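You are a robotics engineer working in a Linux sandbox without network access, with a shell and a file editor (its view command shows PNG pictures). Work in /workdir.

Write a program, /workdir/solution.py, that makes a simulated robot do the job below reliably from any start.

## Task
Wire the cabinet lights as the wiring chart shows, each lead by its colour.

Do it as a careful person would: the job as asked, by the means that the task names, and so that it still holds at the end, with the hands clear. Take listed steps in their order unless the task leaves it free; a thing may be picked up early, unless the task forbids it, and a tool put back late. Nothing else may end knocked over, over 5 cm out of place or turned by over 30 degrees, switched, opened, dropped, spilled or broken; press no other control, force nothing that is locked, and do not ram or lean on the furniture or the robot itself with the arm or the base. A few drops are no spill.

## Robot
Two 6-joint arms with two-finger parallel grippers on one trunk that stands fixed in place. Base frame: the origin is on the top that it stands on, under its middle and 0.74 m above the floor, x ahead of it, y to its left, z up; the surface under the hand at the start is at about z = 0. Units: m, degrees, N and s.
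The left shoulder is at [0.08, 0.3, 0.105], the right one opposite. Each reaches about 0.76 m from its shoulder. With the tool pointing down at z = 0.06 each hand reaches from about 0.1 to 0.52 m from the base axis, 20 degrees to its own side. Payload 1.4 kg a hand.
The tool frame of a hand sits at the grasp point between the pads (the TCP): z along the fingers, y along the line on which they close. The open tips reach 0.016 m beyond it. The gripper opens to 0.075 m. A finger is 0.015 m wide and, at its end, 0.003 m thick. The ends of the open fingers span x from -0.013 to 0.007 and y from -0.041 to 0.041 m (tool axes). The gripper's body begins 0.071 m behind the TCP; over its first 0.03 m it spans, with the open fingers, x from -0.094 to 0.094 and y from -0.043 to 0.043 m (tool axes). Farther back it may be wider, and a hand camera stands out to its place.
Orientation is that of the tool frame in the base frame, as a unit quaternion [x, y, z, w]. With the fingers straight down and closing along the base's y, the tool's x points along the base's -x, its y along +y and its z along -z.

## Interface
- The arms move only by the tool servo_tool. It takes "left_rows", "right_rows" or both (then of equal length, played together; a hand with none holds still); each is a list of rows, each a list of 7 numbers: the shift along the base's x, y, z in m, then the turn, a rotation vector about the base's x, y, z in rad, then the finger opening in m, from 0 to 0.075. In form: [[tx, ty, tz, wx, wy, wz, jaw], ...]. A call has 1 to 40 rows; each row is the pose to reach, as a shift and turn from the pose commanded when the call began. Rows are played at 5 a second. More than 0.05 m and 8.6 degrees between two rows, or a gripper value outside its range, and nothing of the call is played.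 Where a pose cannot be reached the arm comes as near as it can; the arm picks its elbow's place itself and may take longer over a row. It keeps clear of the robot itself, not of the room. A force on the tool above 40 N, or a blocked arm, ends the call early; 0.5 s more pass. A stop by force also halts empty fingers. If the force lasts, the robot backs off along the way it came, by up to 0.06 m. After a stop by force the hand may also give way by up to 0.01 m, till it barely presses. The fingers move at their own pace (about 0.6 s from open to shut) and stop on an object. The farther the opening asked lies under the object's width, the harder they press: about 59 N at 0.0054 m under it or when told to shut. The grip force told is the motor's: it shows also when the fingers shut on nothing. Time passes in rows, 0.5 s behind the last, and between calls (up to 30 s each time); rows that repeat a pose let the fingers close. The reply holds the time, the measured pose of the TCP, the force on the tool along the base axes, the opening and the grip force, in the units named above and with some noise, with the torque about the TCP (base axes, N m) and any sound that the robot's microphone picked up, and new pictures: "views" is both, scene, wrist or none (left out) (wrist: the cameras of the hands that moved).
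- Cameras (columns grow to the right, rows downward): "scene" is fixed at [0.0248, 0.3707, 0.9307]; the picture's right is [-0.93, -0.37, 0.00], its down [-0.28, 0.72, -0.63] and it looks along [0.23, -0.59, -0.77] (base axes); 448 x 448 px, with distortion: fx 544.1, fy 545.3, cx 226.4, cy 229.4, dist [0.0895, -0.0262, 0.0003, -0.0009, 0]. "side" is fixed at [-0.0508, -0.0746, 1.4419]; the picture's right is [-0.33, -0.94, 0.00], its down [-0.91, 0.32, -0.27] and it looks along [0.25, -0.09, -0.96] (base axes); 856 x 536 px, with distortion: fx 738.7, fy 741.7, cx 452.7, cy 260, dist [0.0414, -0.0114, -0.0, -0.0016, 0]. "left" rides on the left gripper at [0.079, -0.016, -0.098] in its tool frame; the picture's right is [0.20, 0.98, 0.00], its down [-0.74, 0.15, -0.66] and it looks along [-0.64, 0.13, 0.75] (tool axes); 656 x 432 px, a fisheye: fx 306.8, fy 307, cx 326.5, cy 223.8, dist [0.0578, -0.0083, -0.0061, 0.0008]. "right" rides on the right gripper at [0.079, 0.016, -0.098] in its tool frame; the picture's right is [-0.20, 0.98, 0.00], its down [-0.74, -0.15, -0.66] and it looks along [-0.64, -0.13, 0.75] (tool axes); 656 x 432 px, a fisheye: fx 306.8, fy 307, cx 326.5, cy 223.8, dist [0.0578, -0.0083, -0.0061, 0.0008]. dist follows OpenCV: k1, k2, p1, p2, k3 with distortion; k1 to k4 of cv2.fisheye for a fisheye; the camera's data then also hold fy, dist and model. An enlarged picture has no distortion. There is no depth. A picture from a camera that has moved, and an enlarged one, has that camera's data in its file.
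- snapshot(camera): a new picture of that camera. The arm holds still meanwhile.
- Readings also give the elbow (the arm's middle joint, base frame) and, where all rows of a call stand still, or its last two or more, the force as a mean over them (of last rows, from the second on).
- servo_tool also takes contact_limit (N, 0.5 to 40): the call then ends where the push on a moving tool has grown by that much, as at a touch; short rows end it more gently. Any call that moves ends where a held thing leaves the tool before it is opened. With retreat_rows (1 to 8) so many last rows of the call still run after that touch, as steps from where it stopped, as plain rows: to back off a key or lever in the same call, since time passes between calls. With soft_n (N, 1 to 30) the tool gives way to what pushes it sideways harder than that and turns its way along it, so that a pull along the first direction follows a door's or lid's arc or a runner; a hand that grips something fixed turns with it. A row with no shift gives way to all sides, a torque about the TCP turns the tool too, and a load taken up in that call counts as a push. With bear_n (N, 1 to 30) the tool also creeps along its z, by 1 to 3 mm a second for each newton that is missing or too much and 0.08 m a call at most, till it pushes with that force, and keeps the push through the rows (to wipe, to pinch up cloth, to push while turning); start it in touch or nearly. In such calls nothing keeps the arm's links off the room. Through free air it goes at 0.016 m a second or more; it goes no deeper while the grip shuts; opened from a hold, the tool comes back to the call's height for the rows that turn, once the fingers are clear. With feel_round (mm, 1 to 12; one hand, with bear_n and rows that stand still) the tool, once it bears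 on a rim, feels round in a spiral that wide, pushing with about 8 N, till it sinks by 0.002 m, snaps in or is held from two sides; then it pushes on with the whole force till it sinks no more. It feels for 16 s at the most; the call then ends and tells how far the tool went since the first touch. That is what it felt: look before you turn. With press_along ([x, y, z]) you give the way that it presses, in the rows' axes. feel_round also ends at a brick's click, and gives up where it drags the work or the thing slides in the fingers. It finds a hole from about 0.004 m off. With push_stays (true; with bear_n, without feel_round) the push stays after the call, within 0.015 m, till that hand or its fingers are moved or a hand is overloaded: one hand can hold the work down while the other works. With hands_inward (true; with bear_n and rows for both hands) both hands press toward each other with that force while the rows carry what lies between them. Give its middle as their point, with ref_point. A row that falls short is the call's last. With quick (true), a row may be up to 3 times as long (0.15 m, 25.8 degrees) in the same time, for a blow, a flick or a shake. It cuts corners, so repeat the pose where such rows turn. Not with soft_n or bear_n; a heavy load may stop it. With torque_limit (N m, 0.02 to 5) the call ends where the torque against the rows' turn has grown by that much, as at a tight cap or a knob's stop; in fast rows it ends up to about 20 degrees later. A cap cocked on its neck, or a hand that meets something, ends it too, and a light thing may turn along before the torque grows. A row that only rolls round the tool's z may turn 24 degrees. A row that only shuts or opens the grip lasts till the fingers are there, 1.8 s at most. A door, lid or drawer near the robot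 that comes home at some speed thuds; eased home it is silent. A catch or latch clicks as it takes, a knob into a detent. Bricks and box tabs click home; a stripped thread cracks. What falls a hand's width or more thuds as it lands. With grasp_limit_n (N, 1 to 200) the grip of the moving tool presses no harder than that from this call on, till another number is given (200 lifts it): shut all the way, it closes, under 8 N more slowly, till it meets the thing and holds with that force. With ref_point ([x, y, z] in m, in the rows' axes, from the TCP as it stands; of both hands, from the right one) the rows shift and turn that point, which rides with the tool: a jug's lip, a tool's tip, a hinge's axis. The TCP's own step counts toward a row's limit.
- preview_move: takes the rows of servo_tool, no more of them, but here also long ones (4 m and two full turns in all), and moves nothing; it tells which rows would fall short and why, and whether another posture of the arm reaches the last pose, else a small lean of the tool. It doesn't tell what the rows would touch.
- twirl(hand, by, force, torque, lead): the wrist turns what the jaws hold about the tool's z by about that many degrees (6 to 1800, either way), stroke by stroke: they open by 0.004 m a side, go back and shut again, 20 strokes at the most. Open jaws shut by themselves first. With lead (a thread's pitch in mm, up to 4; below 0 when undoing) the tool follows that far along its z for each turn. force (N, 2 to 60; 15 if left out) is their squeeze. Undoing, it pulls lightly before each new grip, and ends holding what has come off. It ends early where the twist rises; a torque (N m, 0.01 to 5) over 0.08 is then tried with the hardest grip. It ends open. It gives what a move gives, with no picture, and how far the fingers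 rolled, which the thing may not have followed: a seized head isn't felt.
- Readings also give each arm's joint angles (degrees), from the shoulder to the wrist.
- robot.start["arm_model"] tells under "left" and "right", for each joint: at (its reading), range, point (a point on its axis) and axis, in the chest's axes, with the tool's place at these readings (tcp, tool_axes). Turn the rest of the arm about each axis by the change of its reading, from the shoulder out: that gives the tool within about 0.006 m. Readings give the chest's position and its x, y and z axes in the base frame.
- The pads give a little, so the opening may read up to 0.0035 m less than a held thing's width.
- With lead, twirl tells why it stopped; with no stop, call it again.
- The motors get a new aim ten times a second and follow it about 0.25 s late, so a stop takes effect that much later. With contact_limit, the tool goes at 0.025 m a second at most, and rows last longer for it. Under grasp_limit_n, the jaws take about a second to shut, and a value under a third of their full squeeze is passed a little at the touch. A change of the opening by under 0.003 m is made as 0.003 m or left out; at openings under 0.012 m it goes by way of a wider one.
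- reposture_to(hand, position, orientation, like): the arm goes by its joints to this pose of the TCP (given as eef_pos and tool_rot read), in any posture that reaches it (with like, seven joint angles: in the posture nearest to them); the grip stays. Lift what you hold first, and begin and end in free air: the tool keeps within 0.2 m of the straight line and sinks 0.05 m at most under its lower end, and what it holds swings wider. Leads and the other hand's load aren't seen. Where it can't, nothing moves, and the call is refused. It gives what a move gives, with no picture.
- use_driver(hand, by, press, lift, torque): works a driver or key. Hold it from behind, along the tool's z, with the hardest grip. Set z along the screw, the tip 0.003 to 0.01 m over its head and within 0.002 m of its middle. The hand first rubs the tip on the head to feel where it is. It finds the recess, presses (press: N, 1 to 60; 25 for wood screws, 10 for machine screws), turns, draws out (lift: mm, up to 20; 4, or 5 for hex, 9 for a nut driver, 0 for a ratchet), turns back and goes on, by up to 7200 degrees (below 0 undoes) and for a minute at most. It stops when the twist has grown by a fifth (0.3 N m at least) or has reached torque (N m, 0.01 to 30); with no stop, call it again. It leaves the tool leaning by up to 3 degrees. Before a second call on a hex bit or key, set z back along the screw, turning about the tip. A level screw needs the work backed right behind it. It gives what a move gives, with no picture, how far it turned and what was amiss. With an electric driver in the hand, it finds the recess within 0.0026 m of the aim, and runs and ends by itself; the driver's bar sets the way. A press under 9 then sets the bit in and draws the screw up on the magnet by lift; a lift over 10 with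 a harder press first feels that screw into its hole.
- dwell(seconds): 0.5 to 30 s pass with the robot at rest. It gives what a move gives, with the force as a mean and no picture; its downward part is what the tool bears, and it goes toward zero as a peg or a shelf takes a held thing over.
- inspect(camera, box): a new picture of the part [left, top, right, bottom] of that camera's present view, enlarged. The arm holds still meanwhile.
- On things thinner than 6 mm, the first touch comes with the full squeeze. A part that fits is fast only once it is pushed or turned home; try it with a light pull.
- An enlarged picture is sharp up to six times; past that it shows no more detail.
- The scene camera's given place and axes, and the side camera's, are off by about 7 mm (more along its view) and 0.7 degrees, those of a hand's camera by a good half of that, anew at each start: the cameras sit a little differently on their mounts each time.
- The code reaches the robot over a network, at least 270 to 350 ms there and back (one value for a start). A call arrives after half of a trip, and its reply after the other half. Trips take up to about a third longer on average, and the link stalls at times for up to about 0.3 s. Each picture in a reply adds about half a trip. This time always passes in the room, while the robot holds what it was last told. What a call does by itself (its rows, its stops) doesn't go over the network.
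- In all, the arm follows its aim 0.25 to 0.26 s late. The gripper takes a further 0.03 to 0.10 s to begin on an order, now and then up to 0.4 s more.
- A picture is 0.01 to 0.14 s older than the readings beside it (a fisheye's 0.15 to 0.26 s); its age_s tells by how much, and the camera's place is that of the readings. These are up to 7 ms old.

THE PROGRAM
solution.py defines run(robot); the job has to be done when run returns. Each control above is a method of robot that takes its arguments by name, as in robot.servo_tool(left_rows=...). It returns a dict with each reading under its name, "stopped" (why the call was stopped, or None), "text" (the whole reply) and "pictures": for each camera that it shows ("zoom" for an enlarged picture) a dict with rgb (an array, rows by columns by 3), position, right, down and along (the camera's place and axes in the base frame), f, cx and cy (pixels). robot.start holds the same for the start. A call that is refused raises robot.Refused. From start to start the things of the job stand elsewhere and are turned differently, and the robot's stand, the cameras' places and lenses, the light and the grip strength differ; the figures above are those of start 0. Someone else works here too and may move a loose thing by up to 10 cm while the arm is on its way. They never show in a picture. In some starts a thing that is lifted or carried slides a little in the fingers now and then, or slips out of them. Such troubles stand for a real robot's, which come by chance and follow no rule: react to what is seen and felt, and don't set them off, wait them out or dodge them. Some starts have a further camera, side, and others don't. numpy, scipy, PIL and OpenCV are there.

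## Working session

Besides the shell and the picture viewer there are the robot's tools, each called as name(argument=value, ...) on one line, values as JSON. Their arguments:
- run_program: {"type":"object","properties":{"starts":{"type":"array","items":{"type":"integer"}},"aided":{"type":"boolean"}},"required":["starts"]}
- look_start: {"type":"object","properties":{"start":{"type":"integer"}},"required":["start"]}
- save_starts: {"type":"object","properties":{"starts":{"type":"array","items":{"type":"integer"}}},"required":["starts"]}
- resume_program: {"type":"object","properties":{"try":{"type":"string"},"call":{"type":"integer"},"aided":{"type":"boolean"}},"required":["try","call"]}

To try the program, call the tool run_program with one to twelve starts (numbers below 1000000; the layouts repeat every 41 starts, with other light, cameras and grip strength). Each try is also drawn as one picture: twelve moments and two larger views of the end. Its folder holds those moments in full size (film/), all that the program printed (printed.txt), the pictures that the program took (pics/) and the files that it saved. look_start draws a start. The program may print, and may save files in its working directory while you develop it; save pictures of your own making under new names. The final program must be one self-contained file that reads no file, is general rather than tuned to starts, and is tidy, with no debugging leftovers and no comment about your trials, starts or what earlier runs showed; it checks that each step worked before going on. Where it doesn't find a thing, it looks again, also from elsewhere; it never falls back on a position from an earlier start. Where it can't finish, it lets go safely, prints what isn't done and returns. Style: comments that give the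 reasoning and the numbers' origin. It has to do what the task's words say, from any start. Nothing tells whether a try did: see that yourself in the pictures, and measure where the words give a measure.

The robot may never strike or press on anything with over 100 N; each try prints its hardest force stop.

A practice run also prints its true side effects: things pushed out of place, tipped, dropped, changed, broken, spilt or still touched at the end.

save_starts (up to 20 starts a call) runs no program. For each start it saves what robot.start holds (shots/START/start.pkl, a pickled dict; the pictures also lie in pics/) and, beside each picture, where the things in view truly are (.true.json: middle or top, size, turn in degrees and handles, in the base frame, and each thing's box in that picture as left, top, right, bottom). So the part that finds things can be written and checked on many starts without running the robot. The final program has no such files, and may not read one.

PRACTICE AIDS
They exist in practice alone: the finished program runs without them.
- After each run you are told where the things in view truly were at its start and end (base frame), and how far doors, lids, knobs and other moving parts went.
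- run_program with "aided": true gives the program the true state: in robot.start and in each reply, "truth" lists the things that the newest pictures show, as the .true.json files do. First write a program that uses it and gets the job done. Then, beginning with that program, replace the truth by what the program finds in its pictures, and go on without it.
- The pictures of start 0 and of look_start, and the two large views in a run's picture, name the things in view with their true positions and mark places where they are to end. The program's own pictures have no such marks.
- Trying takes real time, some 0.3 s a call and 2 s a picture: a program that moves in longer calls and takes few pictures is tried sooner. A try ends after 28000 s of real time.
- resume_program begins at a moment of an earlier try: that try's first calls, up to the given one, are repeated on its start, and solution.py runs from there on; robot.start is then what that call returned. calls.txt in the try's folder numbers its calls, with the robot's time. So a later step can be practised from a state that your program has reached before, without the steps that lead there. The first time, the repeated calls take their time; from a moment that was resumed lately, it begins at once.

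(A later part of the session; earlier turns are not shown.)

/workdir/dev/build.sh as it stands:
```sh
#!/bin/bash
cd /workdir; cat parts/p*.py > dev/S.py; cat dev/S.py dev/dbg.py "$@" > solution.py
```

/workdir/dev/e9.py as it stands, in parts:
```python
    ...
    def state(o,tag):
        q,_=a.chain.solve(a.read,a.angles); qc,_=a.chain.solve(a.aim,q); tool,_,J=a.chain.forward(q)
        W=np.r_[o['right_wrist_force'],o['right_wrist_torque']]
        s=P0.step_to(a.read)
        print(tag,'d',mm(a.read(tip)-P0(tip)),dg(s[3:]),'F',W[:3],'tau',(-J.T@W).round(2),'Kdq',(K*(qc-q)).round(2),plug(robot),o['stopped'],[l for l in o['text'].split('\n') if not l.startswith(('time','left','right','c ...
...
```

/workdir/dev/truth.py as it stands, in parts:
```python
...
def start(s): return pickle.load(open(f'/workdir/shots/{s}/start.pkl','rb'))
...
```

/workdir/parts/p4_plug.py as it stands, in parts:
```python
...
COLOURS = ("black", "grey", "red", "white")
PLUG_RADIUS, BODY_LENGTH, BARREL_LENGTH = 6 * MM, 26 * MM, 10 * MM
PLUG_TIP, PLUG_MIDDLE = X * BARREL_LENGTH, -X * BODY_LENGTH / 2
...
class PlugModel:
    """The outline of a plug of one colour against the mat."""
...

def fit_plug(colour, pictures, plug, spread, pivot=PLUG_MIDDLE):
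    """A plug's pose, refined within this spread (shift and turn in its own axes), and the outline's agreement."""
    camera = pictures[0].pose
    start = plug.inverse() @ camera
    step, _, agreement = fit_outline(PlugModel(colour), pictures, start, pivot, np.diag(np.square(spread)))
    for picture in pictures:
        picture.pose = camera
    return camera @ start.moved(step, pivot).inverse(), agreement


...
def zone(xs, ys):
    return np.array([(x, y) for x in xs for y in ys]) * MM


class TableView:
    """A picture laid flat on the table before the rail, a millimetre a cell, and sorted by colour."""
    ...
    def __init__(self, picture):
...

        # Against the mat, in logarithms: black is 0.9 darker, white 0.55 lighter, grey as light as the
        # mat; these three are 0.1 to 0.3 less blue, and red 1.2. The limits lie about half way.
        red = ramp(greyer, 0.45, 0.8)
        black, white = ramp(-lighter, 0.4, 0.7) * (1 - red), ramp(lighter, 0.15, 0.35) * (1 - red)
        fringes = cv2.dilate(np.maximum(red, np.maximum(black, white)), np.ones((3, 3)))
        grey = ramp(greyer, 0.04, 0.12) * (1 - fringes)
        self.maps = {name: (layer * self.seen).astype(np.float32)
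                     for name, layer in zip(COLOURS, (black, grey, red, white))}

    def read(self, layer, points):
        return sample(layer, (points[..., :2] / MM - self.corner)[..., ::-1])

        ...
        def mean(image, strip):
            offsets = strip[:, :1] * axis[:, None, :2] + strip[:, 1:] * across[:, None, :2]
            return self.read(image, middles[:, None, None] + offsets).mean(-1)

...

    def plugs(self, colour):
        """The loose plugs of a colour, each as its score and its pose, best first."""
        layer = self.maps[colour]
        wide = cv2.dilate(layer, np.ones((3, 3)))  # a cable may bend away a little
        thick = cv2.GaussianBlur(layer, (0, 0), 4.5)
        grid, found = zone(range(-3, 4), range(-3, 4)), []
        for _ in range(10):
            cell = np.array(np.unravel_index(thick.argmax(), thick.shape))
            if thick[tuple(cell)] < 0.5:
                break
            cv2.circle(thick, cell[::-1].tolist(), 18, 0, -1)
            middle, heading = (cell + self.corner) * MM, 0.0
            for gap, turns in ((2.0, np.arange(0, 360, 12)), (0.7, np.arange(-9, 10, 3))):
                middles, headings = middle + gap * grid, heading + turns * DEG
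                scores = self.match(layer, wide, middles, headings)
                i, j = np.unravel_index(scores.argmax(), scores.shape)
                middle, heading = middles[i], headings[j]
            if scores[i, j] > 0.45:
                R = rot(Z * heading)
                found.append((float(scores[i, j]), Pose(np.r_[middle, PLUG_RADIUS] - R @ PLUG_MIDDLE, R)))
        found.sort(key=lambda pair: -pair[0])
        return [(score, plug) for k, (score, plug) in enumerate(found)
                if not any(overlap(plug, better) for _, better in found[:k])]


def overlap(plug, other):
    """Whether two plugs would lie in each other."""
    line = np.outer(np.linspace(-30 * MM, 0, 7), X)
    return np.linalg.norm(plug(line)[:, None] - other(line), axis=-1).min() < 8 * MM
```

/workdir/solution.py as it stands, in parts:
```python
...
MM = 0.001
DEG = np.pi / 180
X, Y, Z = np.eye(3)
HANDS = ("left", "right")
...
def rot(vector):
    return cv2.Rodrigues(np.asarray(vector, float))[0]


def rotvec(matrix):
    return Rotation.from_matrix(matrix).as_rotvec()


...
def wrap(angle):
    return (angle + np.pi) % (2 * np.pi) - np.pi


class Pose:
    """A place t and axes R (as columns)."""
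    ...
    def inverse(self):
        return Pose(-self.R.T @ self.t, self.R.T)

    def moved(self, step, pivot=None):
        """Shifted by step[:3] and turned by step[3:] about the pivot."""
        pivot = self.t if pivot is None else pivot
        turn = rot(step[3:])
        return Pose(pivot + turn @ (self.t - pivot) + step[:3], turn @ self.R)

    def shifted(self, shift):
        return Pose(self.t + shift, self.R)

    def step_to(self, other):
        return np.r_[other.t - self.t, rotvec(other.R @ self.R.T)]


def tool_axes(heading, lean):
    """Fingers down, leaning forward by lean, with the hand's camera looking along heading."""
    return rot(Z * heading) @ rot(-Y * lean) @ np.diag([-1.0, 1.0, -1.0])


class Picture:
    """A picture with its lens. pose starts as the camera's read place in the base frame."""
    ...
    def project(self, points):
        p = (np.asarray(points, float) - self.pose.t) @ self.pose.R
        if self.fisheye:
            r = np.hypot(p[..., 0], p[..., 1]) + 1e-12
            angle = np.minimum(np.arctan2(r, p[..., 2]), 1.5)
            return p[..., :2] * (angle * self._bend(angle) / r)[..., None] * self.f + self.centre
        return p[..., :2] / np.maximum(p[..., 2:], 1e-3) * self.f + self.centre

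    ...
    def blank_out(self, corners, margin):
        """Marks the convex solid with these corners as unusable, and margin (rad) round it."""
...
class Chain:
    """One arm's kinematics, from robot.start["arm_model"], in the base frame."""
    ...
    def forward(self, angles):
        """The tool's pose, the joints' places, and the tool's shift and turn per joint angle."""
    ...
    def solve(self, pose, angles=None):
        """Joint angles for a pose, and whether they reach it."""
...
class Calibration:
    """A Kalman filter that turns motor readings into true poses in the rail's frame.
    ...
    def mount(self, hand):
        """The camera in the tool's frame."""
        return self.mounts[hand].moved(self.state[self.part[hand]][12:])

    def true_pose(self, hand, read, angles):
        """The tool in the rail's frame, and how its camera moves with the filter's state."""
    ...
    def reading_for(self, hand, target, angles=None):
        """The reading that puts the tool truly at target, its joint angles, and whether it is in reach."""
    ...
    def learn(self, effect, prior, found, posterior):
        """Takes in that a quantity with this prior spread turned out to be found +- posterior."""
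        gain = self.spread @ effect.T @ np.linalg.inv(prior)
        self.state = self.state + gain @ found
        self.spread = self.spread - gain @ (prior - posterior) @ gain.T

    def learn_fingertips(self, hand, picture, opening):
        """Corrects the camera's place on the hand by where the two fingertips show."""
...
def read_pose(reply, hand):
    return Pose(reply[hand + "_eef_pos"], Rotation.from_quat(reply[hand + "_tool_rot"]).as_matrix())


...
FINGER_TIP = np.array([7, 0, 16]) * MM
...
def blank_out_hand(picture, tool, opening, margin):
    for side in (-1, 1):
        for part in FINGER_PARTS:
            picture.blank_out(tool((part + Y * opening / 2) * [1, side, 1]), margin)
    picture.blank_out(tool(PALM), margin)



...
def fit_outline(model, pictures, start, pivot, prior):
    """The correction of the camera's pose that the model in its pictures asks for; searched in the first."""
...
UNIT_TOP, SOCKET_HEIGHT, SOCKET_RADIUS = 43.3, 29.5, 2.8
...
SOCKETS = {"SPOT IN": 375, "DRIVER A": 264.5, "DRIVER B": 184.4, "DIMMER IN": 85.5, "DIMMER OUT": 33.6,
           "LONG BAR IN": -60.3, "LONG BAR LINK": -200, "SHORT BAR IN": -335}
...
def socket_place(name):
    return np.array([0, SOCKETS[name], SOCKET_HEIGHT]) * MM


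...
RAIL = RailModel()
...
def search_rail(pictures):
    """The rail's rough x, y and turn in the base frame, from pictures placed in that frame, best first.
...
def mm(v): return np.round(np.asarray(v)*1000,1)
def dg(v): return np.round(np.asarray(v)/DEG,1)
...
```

```bash
cd /workdir && cat > parts/p6_arm.py <<'EOF'


# ---------------------------------------------------------------------------
# Moving and looking
# ---------------------------------------------------------------------------

class Setback(Exception):
    """A step that did not work. The job lets go, takes stock and goes on."""


def heading_of(pose):
    """Where the hand faces: at right angles to the line on which the fingers close."""
    return np.arctan2(-pose.R[0, 1], pose.R[1, 1])


class Arm:
    """One arm. Poses given to it and by it are true ones in the rail's frame."""

    # Each joint is a spring with friction. The stiffness (N m/rad) is the read torque over the
    # joint's lag; the slack is a little less than the lag that it keeps at the end of a free move.
    STIFFNESS = np.array([240, 240, 240, 20, 10, 10])
    SLACK = np.array([0.05, 0.23, 0.2, 0.45, 0.4, 0.45]) * DEG

    def __init__(self, robot, calibration, hand):
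        self.robot, self.calibration, self.hand = robot, calibration, hand
        self.chain = calibration.chains[hand]
        self.note(robot.start)
        self.aim = self.read  # the pose last commanded, from which rows count
        self.jaw = self.opening
        self.play = np.zeros(6)  # what the last look showed beyond the calibration

    def note(self, reply):
        self.read = read_pose(reply, self.hand)
        self.angles = np.array(reply[self.hand + "_joint angles"])[Chain.JOINTS] * DEG
        self.opening = reply[self.hand + "_grip_width"]

    def pose(self):
        return self.calibration.true_pose(self.hand, self.read, self.angles)[0].moved(self.play)

    def shoulder(self):
        return self.calibration.rail().inverse()(self.chain.points[0])

    def reaches(self, *targets, spare=4 * DEG):
        """Whether the poses are in reach, with every joint that far from its stops."""
        angles = None
        for target in targets:
            _, angles, reached = self.calibration.reading_for(self.hand, target, angles)
            if not reached or min((angles - self.chain.low).min(), (self.chain.high - angles).min()) < spare:
                return False
        return True

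    def stays_clear(self, *targets):
        """Whether the robot would go through these poses: it also knows where it is in its own way."""
        goals = [self.calibration.reading_for(self.hand, target)[0] for target in targets]
        rows = [[*map(float, self.aim.step_to(goal)), self.jaw] for goal in goals]
        reply = self.robot.preview_move(**{self.hand + "_rows": rows})
        if "every row is in reach" not in reply["text"]: print("  preview", reply["text"][:300])  #D
        return "every row is in reach" in reply["text"]

    def play_rows(self, steps):
        """Plays steps (shift and turn from the commanded pose, base frame) as rows; gives the reply's text."""
        reply = self.robot.servo_tool(**{self.hand + "_rows": [[*map(float, step), self.jaw] for step in steps]})
        self.note(reply)
        self.aim = self.read if reply["stopped"] else self.aim.moved(steps[-1])
        extra = [l for l in reply["text"].split("\n") if not l.startswith(("time", "left", "right", "chest"))]  #D
        if extra: print("  text", self.robot.n, " | ".join(extra)[:300])  #D
        if reply["stopped"]:
            raise Setback(f"the {self.hand} arm was stopped: {reply['stopped']}")
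        return reply["text"]

    def move(self, *targets, pace=0.035):
        """Goes through the poses on straight lines, easing into and out of each leg; pace is m a row."""
        poses, last, angles = [], self.aim, self.angles
        for target in targets:
            goal, angles, _ = self.calibration.reading_for(self.hand, target, angles)
            # The heading turns the way that the wrist allows: never past the robot's own shoulder.
            before, after = (self.facing(pose) for pose in (last, goal))
            tilt = rotvec(rot(Z * (before - after)) @ goal.R @ last.R.T)
            turn = abs(after - before) + np.linalg.norm(tilt)
            rows = int(np.ceil(1.25 * max(np.linalg.norm(goal.t - last.t) / pace, turn / (6 * DEG)) + 0.5))
            for share in np.arange(1, rows + 1) / rows:
                share -= 0.25 * np.sin(2 * np.pi * share) / (2 * np.pi)
                R = rot(Z * (after - before) * share) @ rot(tilt * share) @ last.R
                poses.append(Pose(last.t + share * (goal.t - last.t), R))
            last = goal
        self.play = np.zeros(6)
        poses.append(last)  # a row at rest, so that a picture taken next is not of the way there
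        while poses:
            steps = [self.aim.step_to(pose) for pose in poses[:40]]
            far = [i for i, step in enumerate(steps) if np.linalg.norm(step[3:]) > 2.5]  # no half turn in one call
            steps = steps[:far[0]] if far else steps
            self.play_rows(steps)
            poses = poses[len(steps):]
        if np.linalg.norm(self.read.t - last.t) > 0.02:
            self.aim = self.read
            raise Setback(f"the {self.hand} arm did not get there")

    def facing(self, read):
        """A reading's heading, within half a turn of the way from the shoulder to it."""
        outward = np.arctan2(*(read.t - self.chain.points[0])[1::-1])
        return outward + wrap(heading_of(read) - outward)

    def guide(self, *targets, push=np.zeros(3), point=np.zeros(3), rows=2):
        """Goes through near poses while pushing (N) with a point of the tool; gives the reply's text.

        Each joint is told to go past its goal by its slack and by what it will yield under the
        push. Pushing by a plain shift would instead bend the soft wrist back and tilt the hand.
        """
        rail, here, steps = self.calibration.rail().R, self.pose(), [np.zeros(6)]
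        angles = self.chain.solve(self.read, self.angles)[0]
        tool, _, jacobian = self.chain.forward(angles)
        load = jacobian.T @ np.r_[rail @ push, np.cross(tool.R @ point, rail @ push)]
        last = angles
        for target in targets:
            goal = self.chain.solve(tool.moved((here.step_to(target).reshape(2, 3) @ rail.T).ravel()), last)[0]
            told = goal + np.clip(3 * (goal - last), -self.SLACK, self.SLACK) + load / self.STIFFNESS
            begin, end = steps[-1], self.aim.step_to(self.read.moved(tool.step_to(self.chain.forward(told)[0])))
            count = int(max(rows, np.linalg.norm((end - begin)[:3]) / 0.01, np.linalg.norm((end - begin)[3:]) / 0.07))
            steps += [begin + (end - begin) * (i + 1) / count for i in range(count)]
            last = goal
        return self.play_rows(steps[1:] + steps[-1:])

    def settle(self, target, point, within):
        """Brings a point of the tool to where it is at the near target; a small turn is left as it is."""
        for _ in range(4):
            pose = self.pose()
            shift, turn = target(point) - pose(point), pose.step_to(target)[3:]
            turn = turn * (np.linalg.norm(turn) > 1.2 * DEG)
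            if np.linalg.norm(shift) < within and not turn.any():
                break
            self.guide(pose.moved(np.r_[shift, turn], pose(point)), rows=1 + int(np.linalg.norm(shift) / (3 * MM)))
        print("  settle", _, mm(target(point) - self.pose()(point)), dg(self.pose().step_to(target)[3:]))  #D

    def set_jaw(self, opening):
        self.jaw = opening
        self.play_rows([np.zeros(6)])

    def take(self, about=None, size=None):
        """A new picture: the whole view, or size pixels of it round a point in the tool's frame, enlarged."""
        if about is None:
            picture = Picture(self.robot.snapshot(camera=self.hand)["pictures"][self.hand])
        else:
            wide = Picture(self.robot.start["pictures"][self.hand])
            wide.pose = self.calibration.mount(self.hand)
            limit = np.array(wide.rgb.shape[1::-1]) - size / 2
            middle = np.clip(wide.project(about), size / 2, limit)
            box = [int(round(v)) for v in (*(middle - size / 2), *(middle + size / 2))]
            picture = Picture(self.robot.inspect(camera=self.hand, box=box)["pictures"]["zoom"])
        self.read = picture.pose @ self.calibration.mounts[self.hand].inverse()
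        picture.n = self.robot.n  #D
        return picture

    def locate(self, *pictures):
        """Places pictures from this pose by the rail in them, and learns from it. True if the rail was seen."""
        calibration = self.calibration
        tool, effect = calibration.true_pose(self.hand, self.read, self.angles)
        camera = tool @ calibration.mount(self.hand)
        part = calibration.part[self.hand].start + 12
        margin = 0.015 + 12 * np.sqrt(calibration.spread[part + 1, part + 1])  # wider while the mount is unsure
        for picture in pictures:
            picture.pose = camera
            blank_out_hand(picture, tool, self.opening, margin)
        prior = effect @ calibration.spread @ effect.T + np.diag(calibration.PLAY ** 2)
        step, posterior, agreement = fit_outline(RAIL, pictures, camera, tool.t, prior)
        # True fits agree with 0.65 to 0.95 of the outline; fits on the wrong edges stay under 0.45.
        seen = agreement > 0.5 and step @ np.linalg.solve(prior, step) < 60
        self.play = np.zeros(6)
        if seen:
            calibration.learn(effect, prior, step, posterior)
            camera = camera.moved(step, tool.t)
            self.play = self.pose().step_to(camera @ calibration.mount(self.hand).inverse())
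        print("  locate", self.robot.n, self.hand, seen, round(agreement, 2), round(step @ np.linalg.solve(prior, step), 1), mm(self.play[:3]))  #D
        for picture in pictures:
            picture.pose = camera
        return seen
EOF
cat > parts/p7_job.py <<'EOF'


# ---------------------------------------------------------------------------
# Grips
# ---------------------------------------------------------------------------

JAW = 0.028  # 8 mm clear on each side of a plug
CARRY_HEIGHT = 0.07  # of a plug; the units and the plugs in them end at 0.045
# A leaning hand reaches farther and keeps its broad fingers off the units; an upright one sees the plug better.
LEANS = np.array([22, 30, 16, 36]) * DEG
FINGER_WIDTH, FINGER_SLOPE, GRIP_DEPTH = 13 * MM, 42 * DEG, 5 * MM  # the tips end 1 mm above the mat


def plugging_grip(lean):
    """The tool in the plug's frame: as far forward as leaves the fingers 2.5 mm off the unit at the end."""
    rise = (UNIT_TOP - SOCKET_HEIGHT) * MM + GRIP_DEPTH - FINGER_WIDTH * np.sin(lean)
    corner = -2.5 * MM - FINGER_WIDTH * np.cos(lean) - rise * np.tan(FINGER_SLOPE - lean)
    R = tool_axes(0, lean)
    return Pose(corner * X - GRIP_DEPTH * Z - R @ FINGER_TIP, R)


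def carrying_grip(lean, turn, place=PLUG_MIDDLE[0]):
    """The tool in the plug's frame, facing its way (turn 0) or against it, at this place along it."""
    R = tool_axes(turn, lean)
    return Pose((place - np.cos(turn) * FINGER_WIDTH / 2) * X - GRIP_DEPTH * Z - R @ FINGER_TIP, R)


def centred(grip):
    """The grip that closing fingers make of this one: they push the plug to their middle and square it."""
    R = rot(Z * -np.arctan(np.tan(heading_of(grip)))) @ grip.R
    return Pose(grip(FINGER_TIP) * [1, 0, 1] - R @ FINGER_TIP, R)


def seated(socket, gap=0.0):
    """A plug's pose at a socket, this far out."""
    return Pose(socket_place(socket) - gap * X, np.eye(3))


def at_height(plug, height):
    return Pose([*plug.t[:2], height], plug.R)


def lying(middle, heading):
    R = rot(Z * heading)
    return Pose(np.r_[middle[:2], PLUG_RADIUS] - R @ PLUG_MIDDLE, R)


def over_mat(socket, grip):
    """Where to hold a plug before its socket so that the hand's camera sees all of it against the mat."""
    sight = PLUG_TIP - grip(CAMERA_PLACE)
    return seated(socket, SOCKET_HEIGHT * MM * sight[0] / -sight[2] + 0.025)


CAMERA_PLACE = np.array([0.079, 0, -0.098])


# ---------------------------------------------------------------------------
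# The job
# ---------------------------------------------------------------------------

class Job:
    def __init__(self, robot):
        self.robot = robot
        self.calibration = Calibration(robot.start)
        self.arms = [Arm(robot, self.calibration, hand) for hand in HANDS]
        self.working = list(self.arms)  # the arms that are not parked
        self.unchecked = list(self.arms)  # the arms whose camera has not yet been set by its fingertips
        self.wiring = {}  # socket: colour
        self.done = set()
        self.views = []  # of the table, since anything on it was last moved
        self.last_seen = {}  # colour: where its loose plugs were
        self.failures = []  # the places of plugs at which a step went wrong, with the arm and the grip

    # -- Looking ------------------------------------------------------------

    def find_rail(self):
        pictures = [Picture(self.robot.start["pictures"][hand]) for hand in HANDS]
        for arm, picture in zip(self.arms, pictures):
            blank_out_hand(picture, arm.read, arm.opening, 0.04)
        self.calibration.state[:3] = search_rail(pictures)[0]
        return any([arm.locate(picture) for arm, picture in zip(self.arms, pictures)])

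    def park(self, arm):
        side = np.sign(arm.chain.points[0][1])
        arm.move(self.calibration.rail().inverse() @ Pose([0.3, 0.34 * side, 0.17], tool_axes(10 * DEG * side, 5 * DEG)))

    def use(self, arm):
        """Gets the other arm out of this one's way."""
        for other in self.working:
            if other is not arm:
                self.park(other)
        self.working = [arm]

    def look_down(self, spot):
        """Looks at a spot from above; gives the arm that did, or None if neither can."""
        spot = np.r_[spot[:2], 0]
        for height, lean, share in ((0.23, 0, 0), (0.23, 0, 0.5), (0.23, 10, 0.5), (0.2, 0, 0.5), (0.2, 10, 1),
                                    (0.2, 20, 1), (0.2, 30, 1), (0.23, -15, 1)):
            for arm in sorted(self.arms, key=lambda arm: np.linalg.norm(arm.shoulder() - spot)):
                R = tool_axes(share * np.arctan2(*(spot - arm.shoulder())[1::-1]), lean * DEG)
                sight = R @ rot(-Y * 18 * DEG) @ Z  # the middle of the part of the picture that the fingers leave free
                pose = Pose(spot + sight * height / sight[2] - R @ CAMERA_PLACE, R)
                if arm.reaches(pose, spare=2 * DEG):
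                    self.use(arm)
                    arm.jaw = 0.075
                    arm.move(pose)
                    if arm in self.unchecked and self.calibration.learn_fingertips(
                            arm.hand, arm.take(FINGER_TIP, 220), arm.opening):
                        self.unchecked.remove(arm)
                    return arm
        return None

    def view_table(self, picture):
        for socket in self.done:
            picture.blank_out(seated(socket)(np.r_[PlugModel.BODY[::4], PlugModel.SLEEVE[::4]]), 0.01)
        self.views.append(TableView(picture))
        for colour in COLOURS:
            if self.loose(colour):
                self.last_seen[colour] = np.mean([plug.t for plug in self.loose(colour)], 0)
        return self.views[-1]

    def loose(self, colour):
        """The loose plugs of a colour in the present views: the best ones, as many as there can be."""
        found = sorted((pair for view in self.views for pair in view.plugs[colour]), key=lambda pair: -pair[0])
        found = [plug for k, (_, plug) in enumerate(found) if not any(overlap(plug, other) for _, other in found[:k])]
        return found[:len(self.open_sockets(colour))]

    def open_sockets(self, colour):
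        return [socket for socket in self.wiring if self.wiring[socket] == colour and socket not in self.done]

    def survey(self, colour):
        """Looks for a lead's loose plugs: where they were, then along the rail, then farther out."""
        last = self.last_seen.get(colour, np.zeros(3))
        near = [(-0.17, y) for y in (0.3, 0.1, -0.1, -0.3)]
        far = [(-0.07, y) for y in (0.4, 0.2, 0, -0.2, -0.4)] + [(-0.17, 0.5), (-0.17, -0.5)] + [(-0.3, y) for y in (0.3, 0, -0.3)]
        spots = [last] * (colour in self.last_seen) + [spot for spots in (near, far) for spot in
                                                       sorted(spots, key=lambda spot: np.linalg.norm(spot - last[:2]))]
        for count, spot in enumerate(spots):
            if len(self.loose(colour)) == len(self.open_sockets(colour)) or (self.loose(colour) and count > 2):
                break
            arm = self.look_down(spot)
            if arm:
                picture = arm.take()
                arm.locate(picture)
                self.view_table(picture)
                note(self, "survey", arm, [picture])  #D
        return self.loose(colour)

    def clutter(self, points):
        """The share of these places on the table that no present view shows to be bare mat."""
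        bare = [view.read(view.bare, points) for view in self.views]
        return 1 - np.max(bare, 0).mean(-1)

    # -- Choosing -----------------------------------------------------------

    def ways_in(self, plug, socket):
        """The arms and grips that take a plug from where it lies into the socket, best first."""
        for lean in LEANS:
            grip = plugging_grip(lean)
            for arm in sorted(self.arms, key=lambda arm: np.linalg.norm(arm.shoulder() - socket_place(socket))):
                if (arm.reaches(seated(socket, -0.01) @ grip, over_mat(socket, grip) @ grip)
                        and arm.reaches(plug @ grip, at_height(plug, CARRY_HEIGHT) @ grip)):
                    yield arm, grip

    def can_take(self, arm, plug, grip):
        tried = sum(other is arm and overlap(plug, place) and np.allclose(grip.R, used.R)
                    for other, place, used in self.failures)
        if tried >= 2:
            return False
        self.use(arm)
        return arm.stays_clear(at_height(plug, CARRY_HEIGHT) @ grip, plug @ grip)

    def advance(self, colour):
        """One step with a lead: a plug into its socket, or to a place from which that can be done."""
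        plugs, sockets = self.survey(colour), self.open_sockets(colour)
        if not plugs:
            raise Setback(f"no loose {colour} plug is to be seen")

        def cost(pair):
            """The other plug is dragged along the less, the nearer it lies to the socket."""
            return sum(np.linalg.norm(other.t - socket_place(pair[1])) for other in plugs if other is not pair[0])

        pairs = sorted(((plug, socket) for plug in plugs for socket in sockets), key=cost)
        print("plugs", colour, [(mm(p.t[:2]), dg(np.arctan2(p.R[1, 0], p.R[0, 0]))) for p in plugs])  #D
        for plug, socket in pairs:
            for arm, grip in self.ways_in(plug, socket):
                if self.can_take(arm, plug, grip):
                    print("plug in", colour, mm(plug.t[:2]), socket, arm.hand, dg(np.arcsin(grip.R[0, 2])))  #D
                    return self.plug_in(arm, colour, plug, grip, socket)
        for plug, socket in pairs:
            for arm, grip, place in self.ways_aside(plug, socket):
                if self.can_take(arm, plug, grip):
                    print("relay", colour, mm(plug.t[:2]), arm.hand, dg(heading_of(grip)), dg(np.arcsin(grip.R[0, 2])), mm(place.t[:2]), dg(np.arctan2(place.R[1, 0], place.R[0, 0])))  #D
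                    return self.lay_aside(arm, colour, plug, grip, place)
        raise Setback(f"no hand reaches a {colour} plug")

    def ways_aside(self, plug, socket):
        """Arms, grips and bare places to which a plug can be moved and from which it can be plugged in."""
        target = socket_place(socket)
        places = [lying((x, target[1] + y), heading * DEG) for x in (-0.06, -0.1, -0.14, -0.18)
                  for y in np.arange(-0.21, 0.22, 0.03) for heading in (0, -25, 25, -50, 50, -75, 75)]
        room = np.c_[zone(range(-40, 21, 3), range(-21, 22, 3)), np.zeros(315)]
        places.sort(key=lambda place: 2 * self.clutter(place(room)) + np.linalg.norm(place.t - target)
                    + 0.1 * abs(place.R[1, 0]))
        takers = [(arm, carrying_grip(lean * DEG, turn)) for turn in (0, np.pi) for lean in (10, 0, 22, 35, -12)
                  for arm in self.arms]
        takers = [(arm, grip) for arm, grip in takers if arm.reaches(plug @ grip, at_height(plug, CARRY_HEIGHT) @ grip)]
        for arm, grip in takers:
            for place in places[:200]:
                if arm.reaches(place @ grip, at_height(place, CARRY_HEIGHT) @ grip) and any(self.ways_in(place, socket)):
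                    yield arm, grip, place
                    break

    # -- Handling -----------------------------------------------------------

    def pick(self, arm, colour, plug, grip):
        """Takes a plug off the table; gives the grip as it turned out."""
        self.failures.append((arm, plug, grip))
        arm.jaw = JAW
        arm.move(at_height(plug, CARRY_HEIGHT) @ grip, plug.shifted(0.03 * Z) @ grip)
        picture = arm.take()
        arm.locate(picture)
        self.views = []
        found = [near for _, near in self.view_table(picture).plugs[colour] if overlap(near, plug)]
        note(self, "hover", arm, [picture], colour, plug)  #D
        if not found or found[0].R[:, 0] @ plug.R[:, 0] < 0.9:
            raise Setback(f"the {colour} plug no longer lies there")
        plug, agreement = fit_plug(colour, [picture], found[0], [4 * MM, 2 * MM, 0.5 * MM, 1e-4, 1 * DEG, 4 * DEG])
        print("  hover", round(agreement, 2), mm(plug.t - found[0].t))  #D
        plug = lying(plug(PLUG_MIDDLE), np.arctan2(plug.R[1, 0], plug.R[0, 0]))

        arm.move(plug.shifted(4 * MM * Z) @ grip, pace=0.012)
        pictures = [arm.take(), arm.take(grip.inverse()(PLUG_MIDDLE), 170)]
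        arm.locate(*pictures)
        before = plug  #D
        plug, agreement = fit_plug(colour, pictures[::-1], plug, [2 * MM, 2 * MM, 0.7 * MM, 1e-4, 1 * DEG, 3 * DEG])
        print("  low", round(agreement, 2), mm((before.inverse() @ plug).t), dg(before.step_to(plug)[3:]))  #D
        note(self, "low", arm, pictures, colour, plug)  #D
        if agreement < 0.4:
            raise Setback(f"the {colour} plug is not between the fingers")
        arm.settle(plug @ grip, FINGER_TIP, 0.7 * MM)
        self.views = []
        arm.set_jaw(0.0)
        print("  shut", arm.opening)  #D
        if not 0.009 < arm.opening < 0.0128:  # 12 mm, less what the pads give
            raise Setback(f"the fingers did not shut on the {colour} plug alone")
        self.failures.pop()
        return centred(plug.inverse() @ arm.pose())

    def lay_aside(self, arm, colour, plug, grip, place):
        grip = self.pick(arm, colour, plug, grip)
        arm.move(at_height(arm.pose() @ grip.inverse(), CARRY_HEIGHT) @ grip, at_height(place, CARRY_HEIGHT) @ grip,
                 place.shifted(2 * MM * Z) @ grip, pace=0.025)
        self.last_seen[colour] = place.t
        self.let_go(arm)

    def let_go(self, arm):
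        arm.set_jaw(JAW)
        pose = arm.pose()
        if pose.t[2] < 0.08:
            arm.move(Pose([*pose.t[:2] - 0.01 * X[:2], 0.09], pose.R), pace=0.02)

    def look_in_hand(self, arm, colour, grip):
        """The grip as it is now: a plug can slide and tip between the pads, but not shift or turn across them."""
        picture = arm.take(grip.inverse()(PLUG_MIDDLE), 130)
        tool = arm.pose()
        picture.pose = tool @ self.calibration.mount(arm.hand)
        blank_out_hand(picture, tool, arm.opening + 1 * MM, 0.003)
        plug, agreement = fit_plug(colour, [picture], tool @ grip.inverse(),
                                   [2.5 * MM, 0.4 * MM, 0.6 * MM, 1e-4, 4 * DEG, 0.7 * DEG])
        change = grip @ tool.inverse() @ plug
        print("  held", picture.n, round(agreement, 2), mm(change(PLUG_TIP) - PLUG_TIP), mm(change(PLUG_MIDDLE) - PLUG_MIDDLE), dg(rotvec(change.R)))  #D
        note(self, "held", arm, [picture], colour, plug, tool @ grip.inverse())  #D
        return plug.inverse() @ tool if agreement > 0.5 else grip

    def plug_in(self, arm, colour, plug, grip, socket):
        grip = self.pick(arm, colour, plug, grip)
        ready = over_mat(socket, grip)
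        arm.move(at_height(arm.pose() @ grip.inverse(), CARRY_HEIGHT) @ grip, at_height(ready, CARRY_HEIGHT) @ grip,
                 pace=0.025)
        for rise in np.array([0, 1.5, -1.5, 3, -3]) * MM:
            arm.move(ready @ grip, pace=0.015)
            grip = self.look_in_hand(arm, colour, grip)
            if self.start_in(arm, grip, socket, rise):
                break
        else:
            raise Setback(f"the {colour} plug does not find {socket}")
        self.press_home(arm, grip, socket)
        self.let_go(arm)
        self.check(socket)

    def start_in(self, arm, grip, socket, rise):
        """Sets a held plug's tip into the socket's mouth. True if it has gone in a part of the way."""
        tip = grip.inverse()(PLUG_TIP)
        arm.move(seated(socket, BARREL_LENGTH + 6 * MM).shifted(rise * Z) @ grip, pace=0.015)
        pictures = [arm.take(), arm.take(tip, 220)]
        arm.locate(*pictures)
        note(self, "near", arm, pictures, self.wiring[socket], arm.pose() @ grip.inverse())  #D
        arm.settle(seated(socket, BARREL_LENGTH + 1.5 * MM).shifted(rise * Z) @ grip, tip, 0.4 * MM)
        line = arm.pose()
        line = line.shifted(-X * line(tip)[0])  # the hand with the tip at the unit's face

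        def push(force, *sideways):
            depth = max(arm.pose()(tip)[0], 0) + 1 * MM
            text = arm.guide(*[line.shifted([depth, y, 0]) for y in sideways or [0]], push=force * X, point=tip, rows=3)
            print("  push", self.robot.n, force, sideways, mm(arm.pose()(tip) - socket_place(socket)), dg(line.step_to(arm.pose())[3:]), held_truth(self, socket))  #D
            return arm.pose()(tip)[0]

        for sweep in (0, 4 * MM):
            if sweep:
                push(5, sweep, -sweep, 0)
            light = push(4)
            push(8)
            if push(12) - light > 3.2 * MM:
                self.line = line
                return True
        push(0)
        return False

    def press_home(self, arm, grip, socket):
        tip, line = grip.inverse()(PLUG_TIP), self.line
        for force in range(15, 34, 3):
            depth = arm.pose()(tip)[0] + 1 * MM
            text = arm.guide(line.shifted([depth, 0, 0]), push=force * X, point=tip, rows=3)
            print("  ramp", self.robot.n, force, mm(arm.pose()(tip) - socket_place(socket)), dg(line.step_to(arm.pose())[3:]), held_truth(self, socket))  #D
            if "snap" in text:
                break
        depth = arm.pose()(tip)[0] - 0.2 * MM * force
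        arm.guide(line.shifted([depth, 0, 0]), rows=4)
        print("  relax", self.robot.n, mm(arm.pose()(tip) - socket_place(socket)), dg(line.step_to(arm.pose())[3:]), held_truth(self, socket))  #D

    def check(self, socket):
        """Looks from above whether the plug sits in its socket."""
        colour = self.wiring[socket]
        arm = self.look_down(socket_place(socket) - 0.07 * X)
        pictures = [arm.take(), arm.take(arm.pose().inverse()(seated(socket)(PLUG_MIDDLE)), 140)]
        arm.locate(*pictures)
        plug, agreement = fit_plug(colour, pictures[::-1], seated(socket), [3 * MM, 0.5 * MM, 0.4 * MM, 1e-4, 2 * DEG, 2 * DEG], PLUG_TIP)
        print("  check", self.robot.n, socket, round(agreement, 2), mm(plug.t - socket_place(socket)), dg(rotvec(plug.R)), held_truth(self, socket))  #D
        note(self, "check", arm, pictures, colour, plug)  #D
        if agreement > 0.3:
            self.done.add(socket)
        self.view_table(pictures[0])

    def run(self):
        self.find_rail()
        self.wiring = dict(zip(SOCKETS, np.repeat(["grey", "black", "white", "red"], 2)))
        for colour in ("black", "grey", "red", "white"):
            for _ in range(6):
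                if not self.open_sockets(colour):
                    break
                try:
                    self.advance(colour)
                except Setback as setback:
                    print("SETBACK", self.robot.n, setback)  #D
                    self.views = []
                    for arm in self.working:
                        self.let_go(arm)
        for arm in self.working:
            self.park(arm)
EOF
python - <<'EOF'
s=open('/workdir/parts/p4_plug.py').read()
s=s.replace('''                     for name, layer in zip(COLOURS, (black, grey, red, white))}
''','''                     for name, layer in zip(COLOURS, (black, grey, red, white))}
        self.bare = self.seen - np.max(list(self.maps.values()), 0)
        self.plugs = {colour: self.find_plugs(colour) for colour in COLOURS}
''').replace("def plugs(self, colour)","def find_plugs(self, colour)")
open('/workdir/parts/p4_plug.py','w').write(s)
EOF
cat > dev/full.py <<'EOF'
np.set_printoptions(suppress=True,linewidth=200)
NOTES=[]
def note(job,tag,arm,pictures,colour=None,*plugs):
    p=pictures[0]; t=arm.pose()
    NOTES.append(dict(tag=tag,n=p.n,k=len(pictures),hand=arm.hand,cam=(p.pose.t,p.pose.R),tool=(t.t,t.R),opening=arm.opening,state=job.calibration.state.copy(),truth=job.robot.truth,colour=colour,plugs=[(q.t,q.R) for q in plugs],done=set(job.done)))
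def held_truth(job,socket):
    out=[]
    for t in job.robot.truth or []:
        if t['name']==job.wiring[socket]+' plug':
            c=job.calibration.rail().inverse()(t['centre'])-socket_place(socket)
            if np.linalg.norm(c)<0.04: out.append((mm(c).tolist(),t['yaw'],t['tilt']))
    return out
def run2(robot):
    job=Job(robot)
    try: job.run()
    finally:
        pickle.dump(NOTES,open('notes.pkl','wb')); sys_out.write(f'done {len(job.done)} calls {robot.n}\n')
import sys; sys_out=sys.stdout
EOF
bash dev/build.sh dev/full.py; python -c "import ast;ast.parse(open('solution.py').read())"
```

```text
(no output)
```

run_program(starts=[1,0,25,14], aided=true)

```text
start 1: the program ran to its end; ended at 691 s after 437 calls; force stops 1, the hardest at 47 N; side effects: none; picture: runs/019_start1/film.png
truly, at the start (base frame, m): grey lead middle [0.276, 0.198, 0.002]; grey plug middle [0.388, 0.19, 0.006], turned -120.0 degrees; grey plug middle [0.338, 0.104, 0.006], turned -121.0 degrees; black lead middle [0.2, 0.296, 0.002]; black plug middle [0.296, 0.369, 0.006], turned -69.0 degrees; black plug middle [0.3, 0.269, 0.006], turned -77.0 degrees; white lead middle [0.214, -0.288, 0.002]; white plug middle [0.294, -0.208, 0.006], turned -71.0 degrees; white plug middle [0.326, -0.303, 0.006], turned -71.0 degrees; red lead middle [0.192, -0.064, 0.002]; red plug middle [0.252, 0.031, 0.006], turned -59.0 degrees; red plug middle [0.304, -0.054, 0.006], turned -59.0 degrees; pine offcut middle [0.665, -0.44, 0.01], turned -87.0 degrees; pine offcut middle [0.66, 0.48, 0.01], turned -92.0 degrees; wiring chart middle [0.686, -0.012, 0.133], turned -90.0 degrees
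truly, at the end (base frame, m): grey lead middle [0.344, 0.316, 0.021]; grey plug middle [0.339, 0.229, 0.006], turned -156.0 degrees; grey plug middle [0.425, 0.284, 0.046], turned -114.0 degrees; black lead middle [0.342, 0.166, 0.016]; black plug middle [0.42, 0.198, 0.011], turned -103.0 degrees; black plug middle [0.424, 0.205, 0.029], turned -92.0 degrees; white lead middle [0.358, 0.035, 0.022]; white plug middle [0.427, 0.054, 0.029], turned 91.0 degrees; white plug middle [0.427, -0.04, 0.03], turned -90.0 degrees; red lead middle [0.332, -0.223, 0.016]; red plug middle [0.425, -0.314, 0.03], turned 87.0 degrees; red plug middle [0.424, -0.179, 0.03], turned 88.0 degrees; pine offcut middle [0.665, -0.44, 0.01], turned -87.0 degrees; pine offcut middle [0.66, 0.48, 0.01], turned -92.0 degrees
done 4 calls 437
real 1327 cpu 36

start 0: the program ran to its end; ended at 678 s after 383 calls; force stops 0; side effects: none; picture: runs/019_start0/film.png
truly, at the start (base frame, m): grey lead middle [0.257, -0.252, 0.003]; grey plug middle [0.336, -0.165, 0.006], turned -64.0 degrees; grey plug middle [0.363, -0.258, 0.006], turned -67.0 degrees; black lead middle [0.191, -0.036, 0.002]; black plug middle [0.253, 0.057, 0.006], turned -60.0 degrees; black plug middle [0.303, -0.029, 0.006], turned -60.0 degrees; white lead middle [0.162, -0.555, 0.002]; white plug middle [0.218, -0.458, 0.006], turned -56.0 degrees; white plug middle [0.273, -0.54, 0.006], turned -56.0 degrees; red lead middle [0.248, -0.353, 0.003]; red plug middle [0.35, -0.324, 0.006], turned -104.0 degrees; red plug middle [0.342, -0.425, 0.006], turned -106.0 degrees; wiring chart middle [0.649, -0.273, 0.133], turned -91.0 degrees; pine offcut middle [0.66, 0.18, 0.01],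 turned -92.0 degrees
truly, at the end (base frame, m): grey lead middle [0.338, -0.213, 0.013]; grey plug middle [0.361, -0.132, 0.007], turned -38.0 degrees; grey plug middle [0.362, -0.111, 0.006], turned -33.0 degrees; black lead middle [0.363, -0.187, 0.025]; black plug middle [0.427, -0.095, 0.03], turned -90.0 degrees; black plug middle [0.425, -0.194, 0.031], turned -91.0 degrees; white lead middle [0.162, -0.555, 0.002]; white plug middle [0.218, -0.458, 0.006], turned -56.0 degrees; white plug middle [0.273, -0.54, 0.006], turned -56.0 degrees; red lead middle [0.343, -0.352, 0.011]; red plug middle [0.427, -0.48, 0.03], turned -91.0 degrees; red plug middle [0.213, -0.295, 0.006], turned 107.0 degrees; wiring chart middle [0.649, -0.273, 0.133], turned -91.0 degrees; pine offcut middle [0.66, 0.18, 0.01], turned -92.0 degrees
done 3 calls 383
real 1110 cpu 45

start 25: the program ran to its end; ended at 1028 s after 643 calls; force stops 0; side effects: none; picture: runs/019_start25/film.png
truly, at the start (base frame, m): grey lead middle [0.261, 0.166, 0.002]; grey plug middle [0.371, 0.193, 0.006], turned -103.0 degrees; grey plug middle [0.349, 0.095, 0.006], turned -103.0 degrees; black lead middle [0.17, 0.172, 0.003]; black plug middle [0.255, 0.245, 0.006], turned -76.0 degrees; black plug middle [0.28, 0.148, 0.006], turned -75.0 degrees; white lead middle [0.305, -0.287, 0.002]; white plug middle [0.4, -0.226, 0.006], turned -84.0 degrees; white plug middle [0.411, -0.325, 0.006], turned -84.0 degrees; red lead middle [0.27, 0.029, 0.002]; red plug middle [0.382, 0.018, 0.006], turned -122.0 degrees; red plug middle [0.329, -0.067, 0.006], turned -122.0 degrees; pine offcut middle [0.665, -0.44, 0.01], turned -87.0 degrees; pine offcut middle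 [0.66, 0.48, 0.01], turned -92.0 degrees; wiring chart middle [0.677, 0.014, 0.133], turned -89.0 degrees
truly, at the end (base frame, m): grey lead middle [0.327, 0.339, 0.013]; grey plug middle [0.426, 0.395, 0.029], turned -89.0 degrees; grey plug middle [0.427, 0.285, 0.029], turned -90.0 degrees; black lead middle [0.397, 0.345, 0.022]; black plug middle [0.423, 0.303, 0.006], turned 177.0 degrees; black plug middle [0.421, 0.222, 0.006], turned -134.0 degrees; white lead middle [0.344, -0.017, 0.023]; white plug middle [0.427, 0.054, 0.03], turned 90.0 degrees; white plug middle [0.427, -0.04, 0.03], turned -90.0 degrees; red lead middle [0.354, -0.104, 0.021]; red plug middle [0.362, -0.175, 0.009], turned -175.0 degrees; red plug middle [0.427, -0.18, 0.03], turned -90.0 degrees; pine offcut middle [0.665, -0.44, 0.01], turned -87.0 degrees; pine offcut middle [0.66, 0.48, 0.01], turned -92.0 degrees
done 6 calls 643
real 1992 cpu 42

start 14: the program ran to its end; ended at 661 s after 402 calls; force stops 0; side effects: none; picture: runs/019_start14/film.png
truly, at the start (base frame, m): grey lead middle [0.313, -0.116, 0.003]; grey plug middle [0.416, -0.069, 0.006], turned -93.0 degrees; grey plug middle [0.411, -0.17, 0.006], turned -93.0 degrees; black lead middle [0.307, -0.063, 0.002]; black plug middle [0.403, -0.006, 0.006], turned -86.0 degrees; black plug middle [0.411, -0.105, 0.006], turned -86.0 degrees; white lead middle [0.287, -0.522, 0.002]; white plug middle [0.4, -0.528, 0.006], turned -120.0 degrees; white plug middle [0.351, -0.615, 0.006], turned -120.0 degrees; red lead middle [0.226, -0.424, 0.002]; red plug middle [0.275, -0.323, 0.006], turned -52.0 degrees; red plug middle [0.337, -0.402, 0.006], turned -52.0 degrees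; wiring chart middle [0.656, -0.267, 0.133], turned -92.0 degrees; pine offcut middle [0.66, 0.18, 0.01], turned -92.0 degrees
truly, at the end (base frame, m): grey lead middle [0.333, -0.058, 0.011]; grey plug middle [0.389, -0.01, 0.011], turned -71.0 degrees; grey plug middle [0.425, -0.016, 0.03], turned -86.0 degrees; black lead middle [0.334, -0.121, 0.012]; black plug middle [0.423, -0.095, 0.029], turned -89.0 degrees; black plug middle [0.426, -0.194, 0.029], turned -90.0 degrees; white lead middle [0.326, -0.305, 0.008]; white plug middle [0.392, -0.348, 0.006], turned -104.0 degrees; white plug middle [0.424, -0.339, 0.029], turned -91.0 degrees; red lead middle [0.41, -0.389, 0.032]; red plug middle [0.427, -0.48, 0.03], turned -91.0 degrees; red plug middle [0.425, -0.44, 0.006], turned -145.0 degrees; wiring chart middle [0.656, -0.267, 0.133], turned -92.0 degrees; pine offcut middle [0.66, 0.18, 0.01], turned -92.0 degrees
done 4 calls 402
t call last):
  File "solution.py", line 1274, in run
    try: run2(robot)
         ~~~~^^^^^^^
  File "solution.py", line 1292, in run2
    try: job.run()
         ~~~~~~~^^
  File "solution.py", line 1241, in run
    self.let_go(arm)
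    ~~~~~~~~~~~^^^^^
  File "solution.py", line 1144, in let_go
    arm.move(Pose([*pose.t[:2] - 0.01 * X[:2], 0.09], pose.R), pace=0.02)
    ~~~~~~~~^^^^^^^^^^^^^^^^^^^^^^^^^^^^^^^^^^^^^^^^^^^^^^^^^^^^^^^^^^^^^
  File "solution.py", line 804, in move
    raise Setback(f"the {self.hand} arm did not get there")
<run_path>.Setback: the right arm did not get there
real 1311 cpu 29
```

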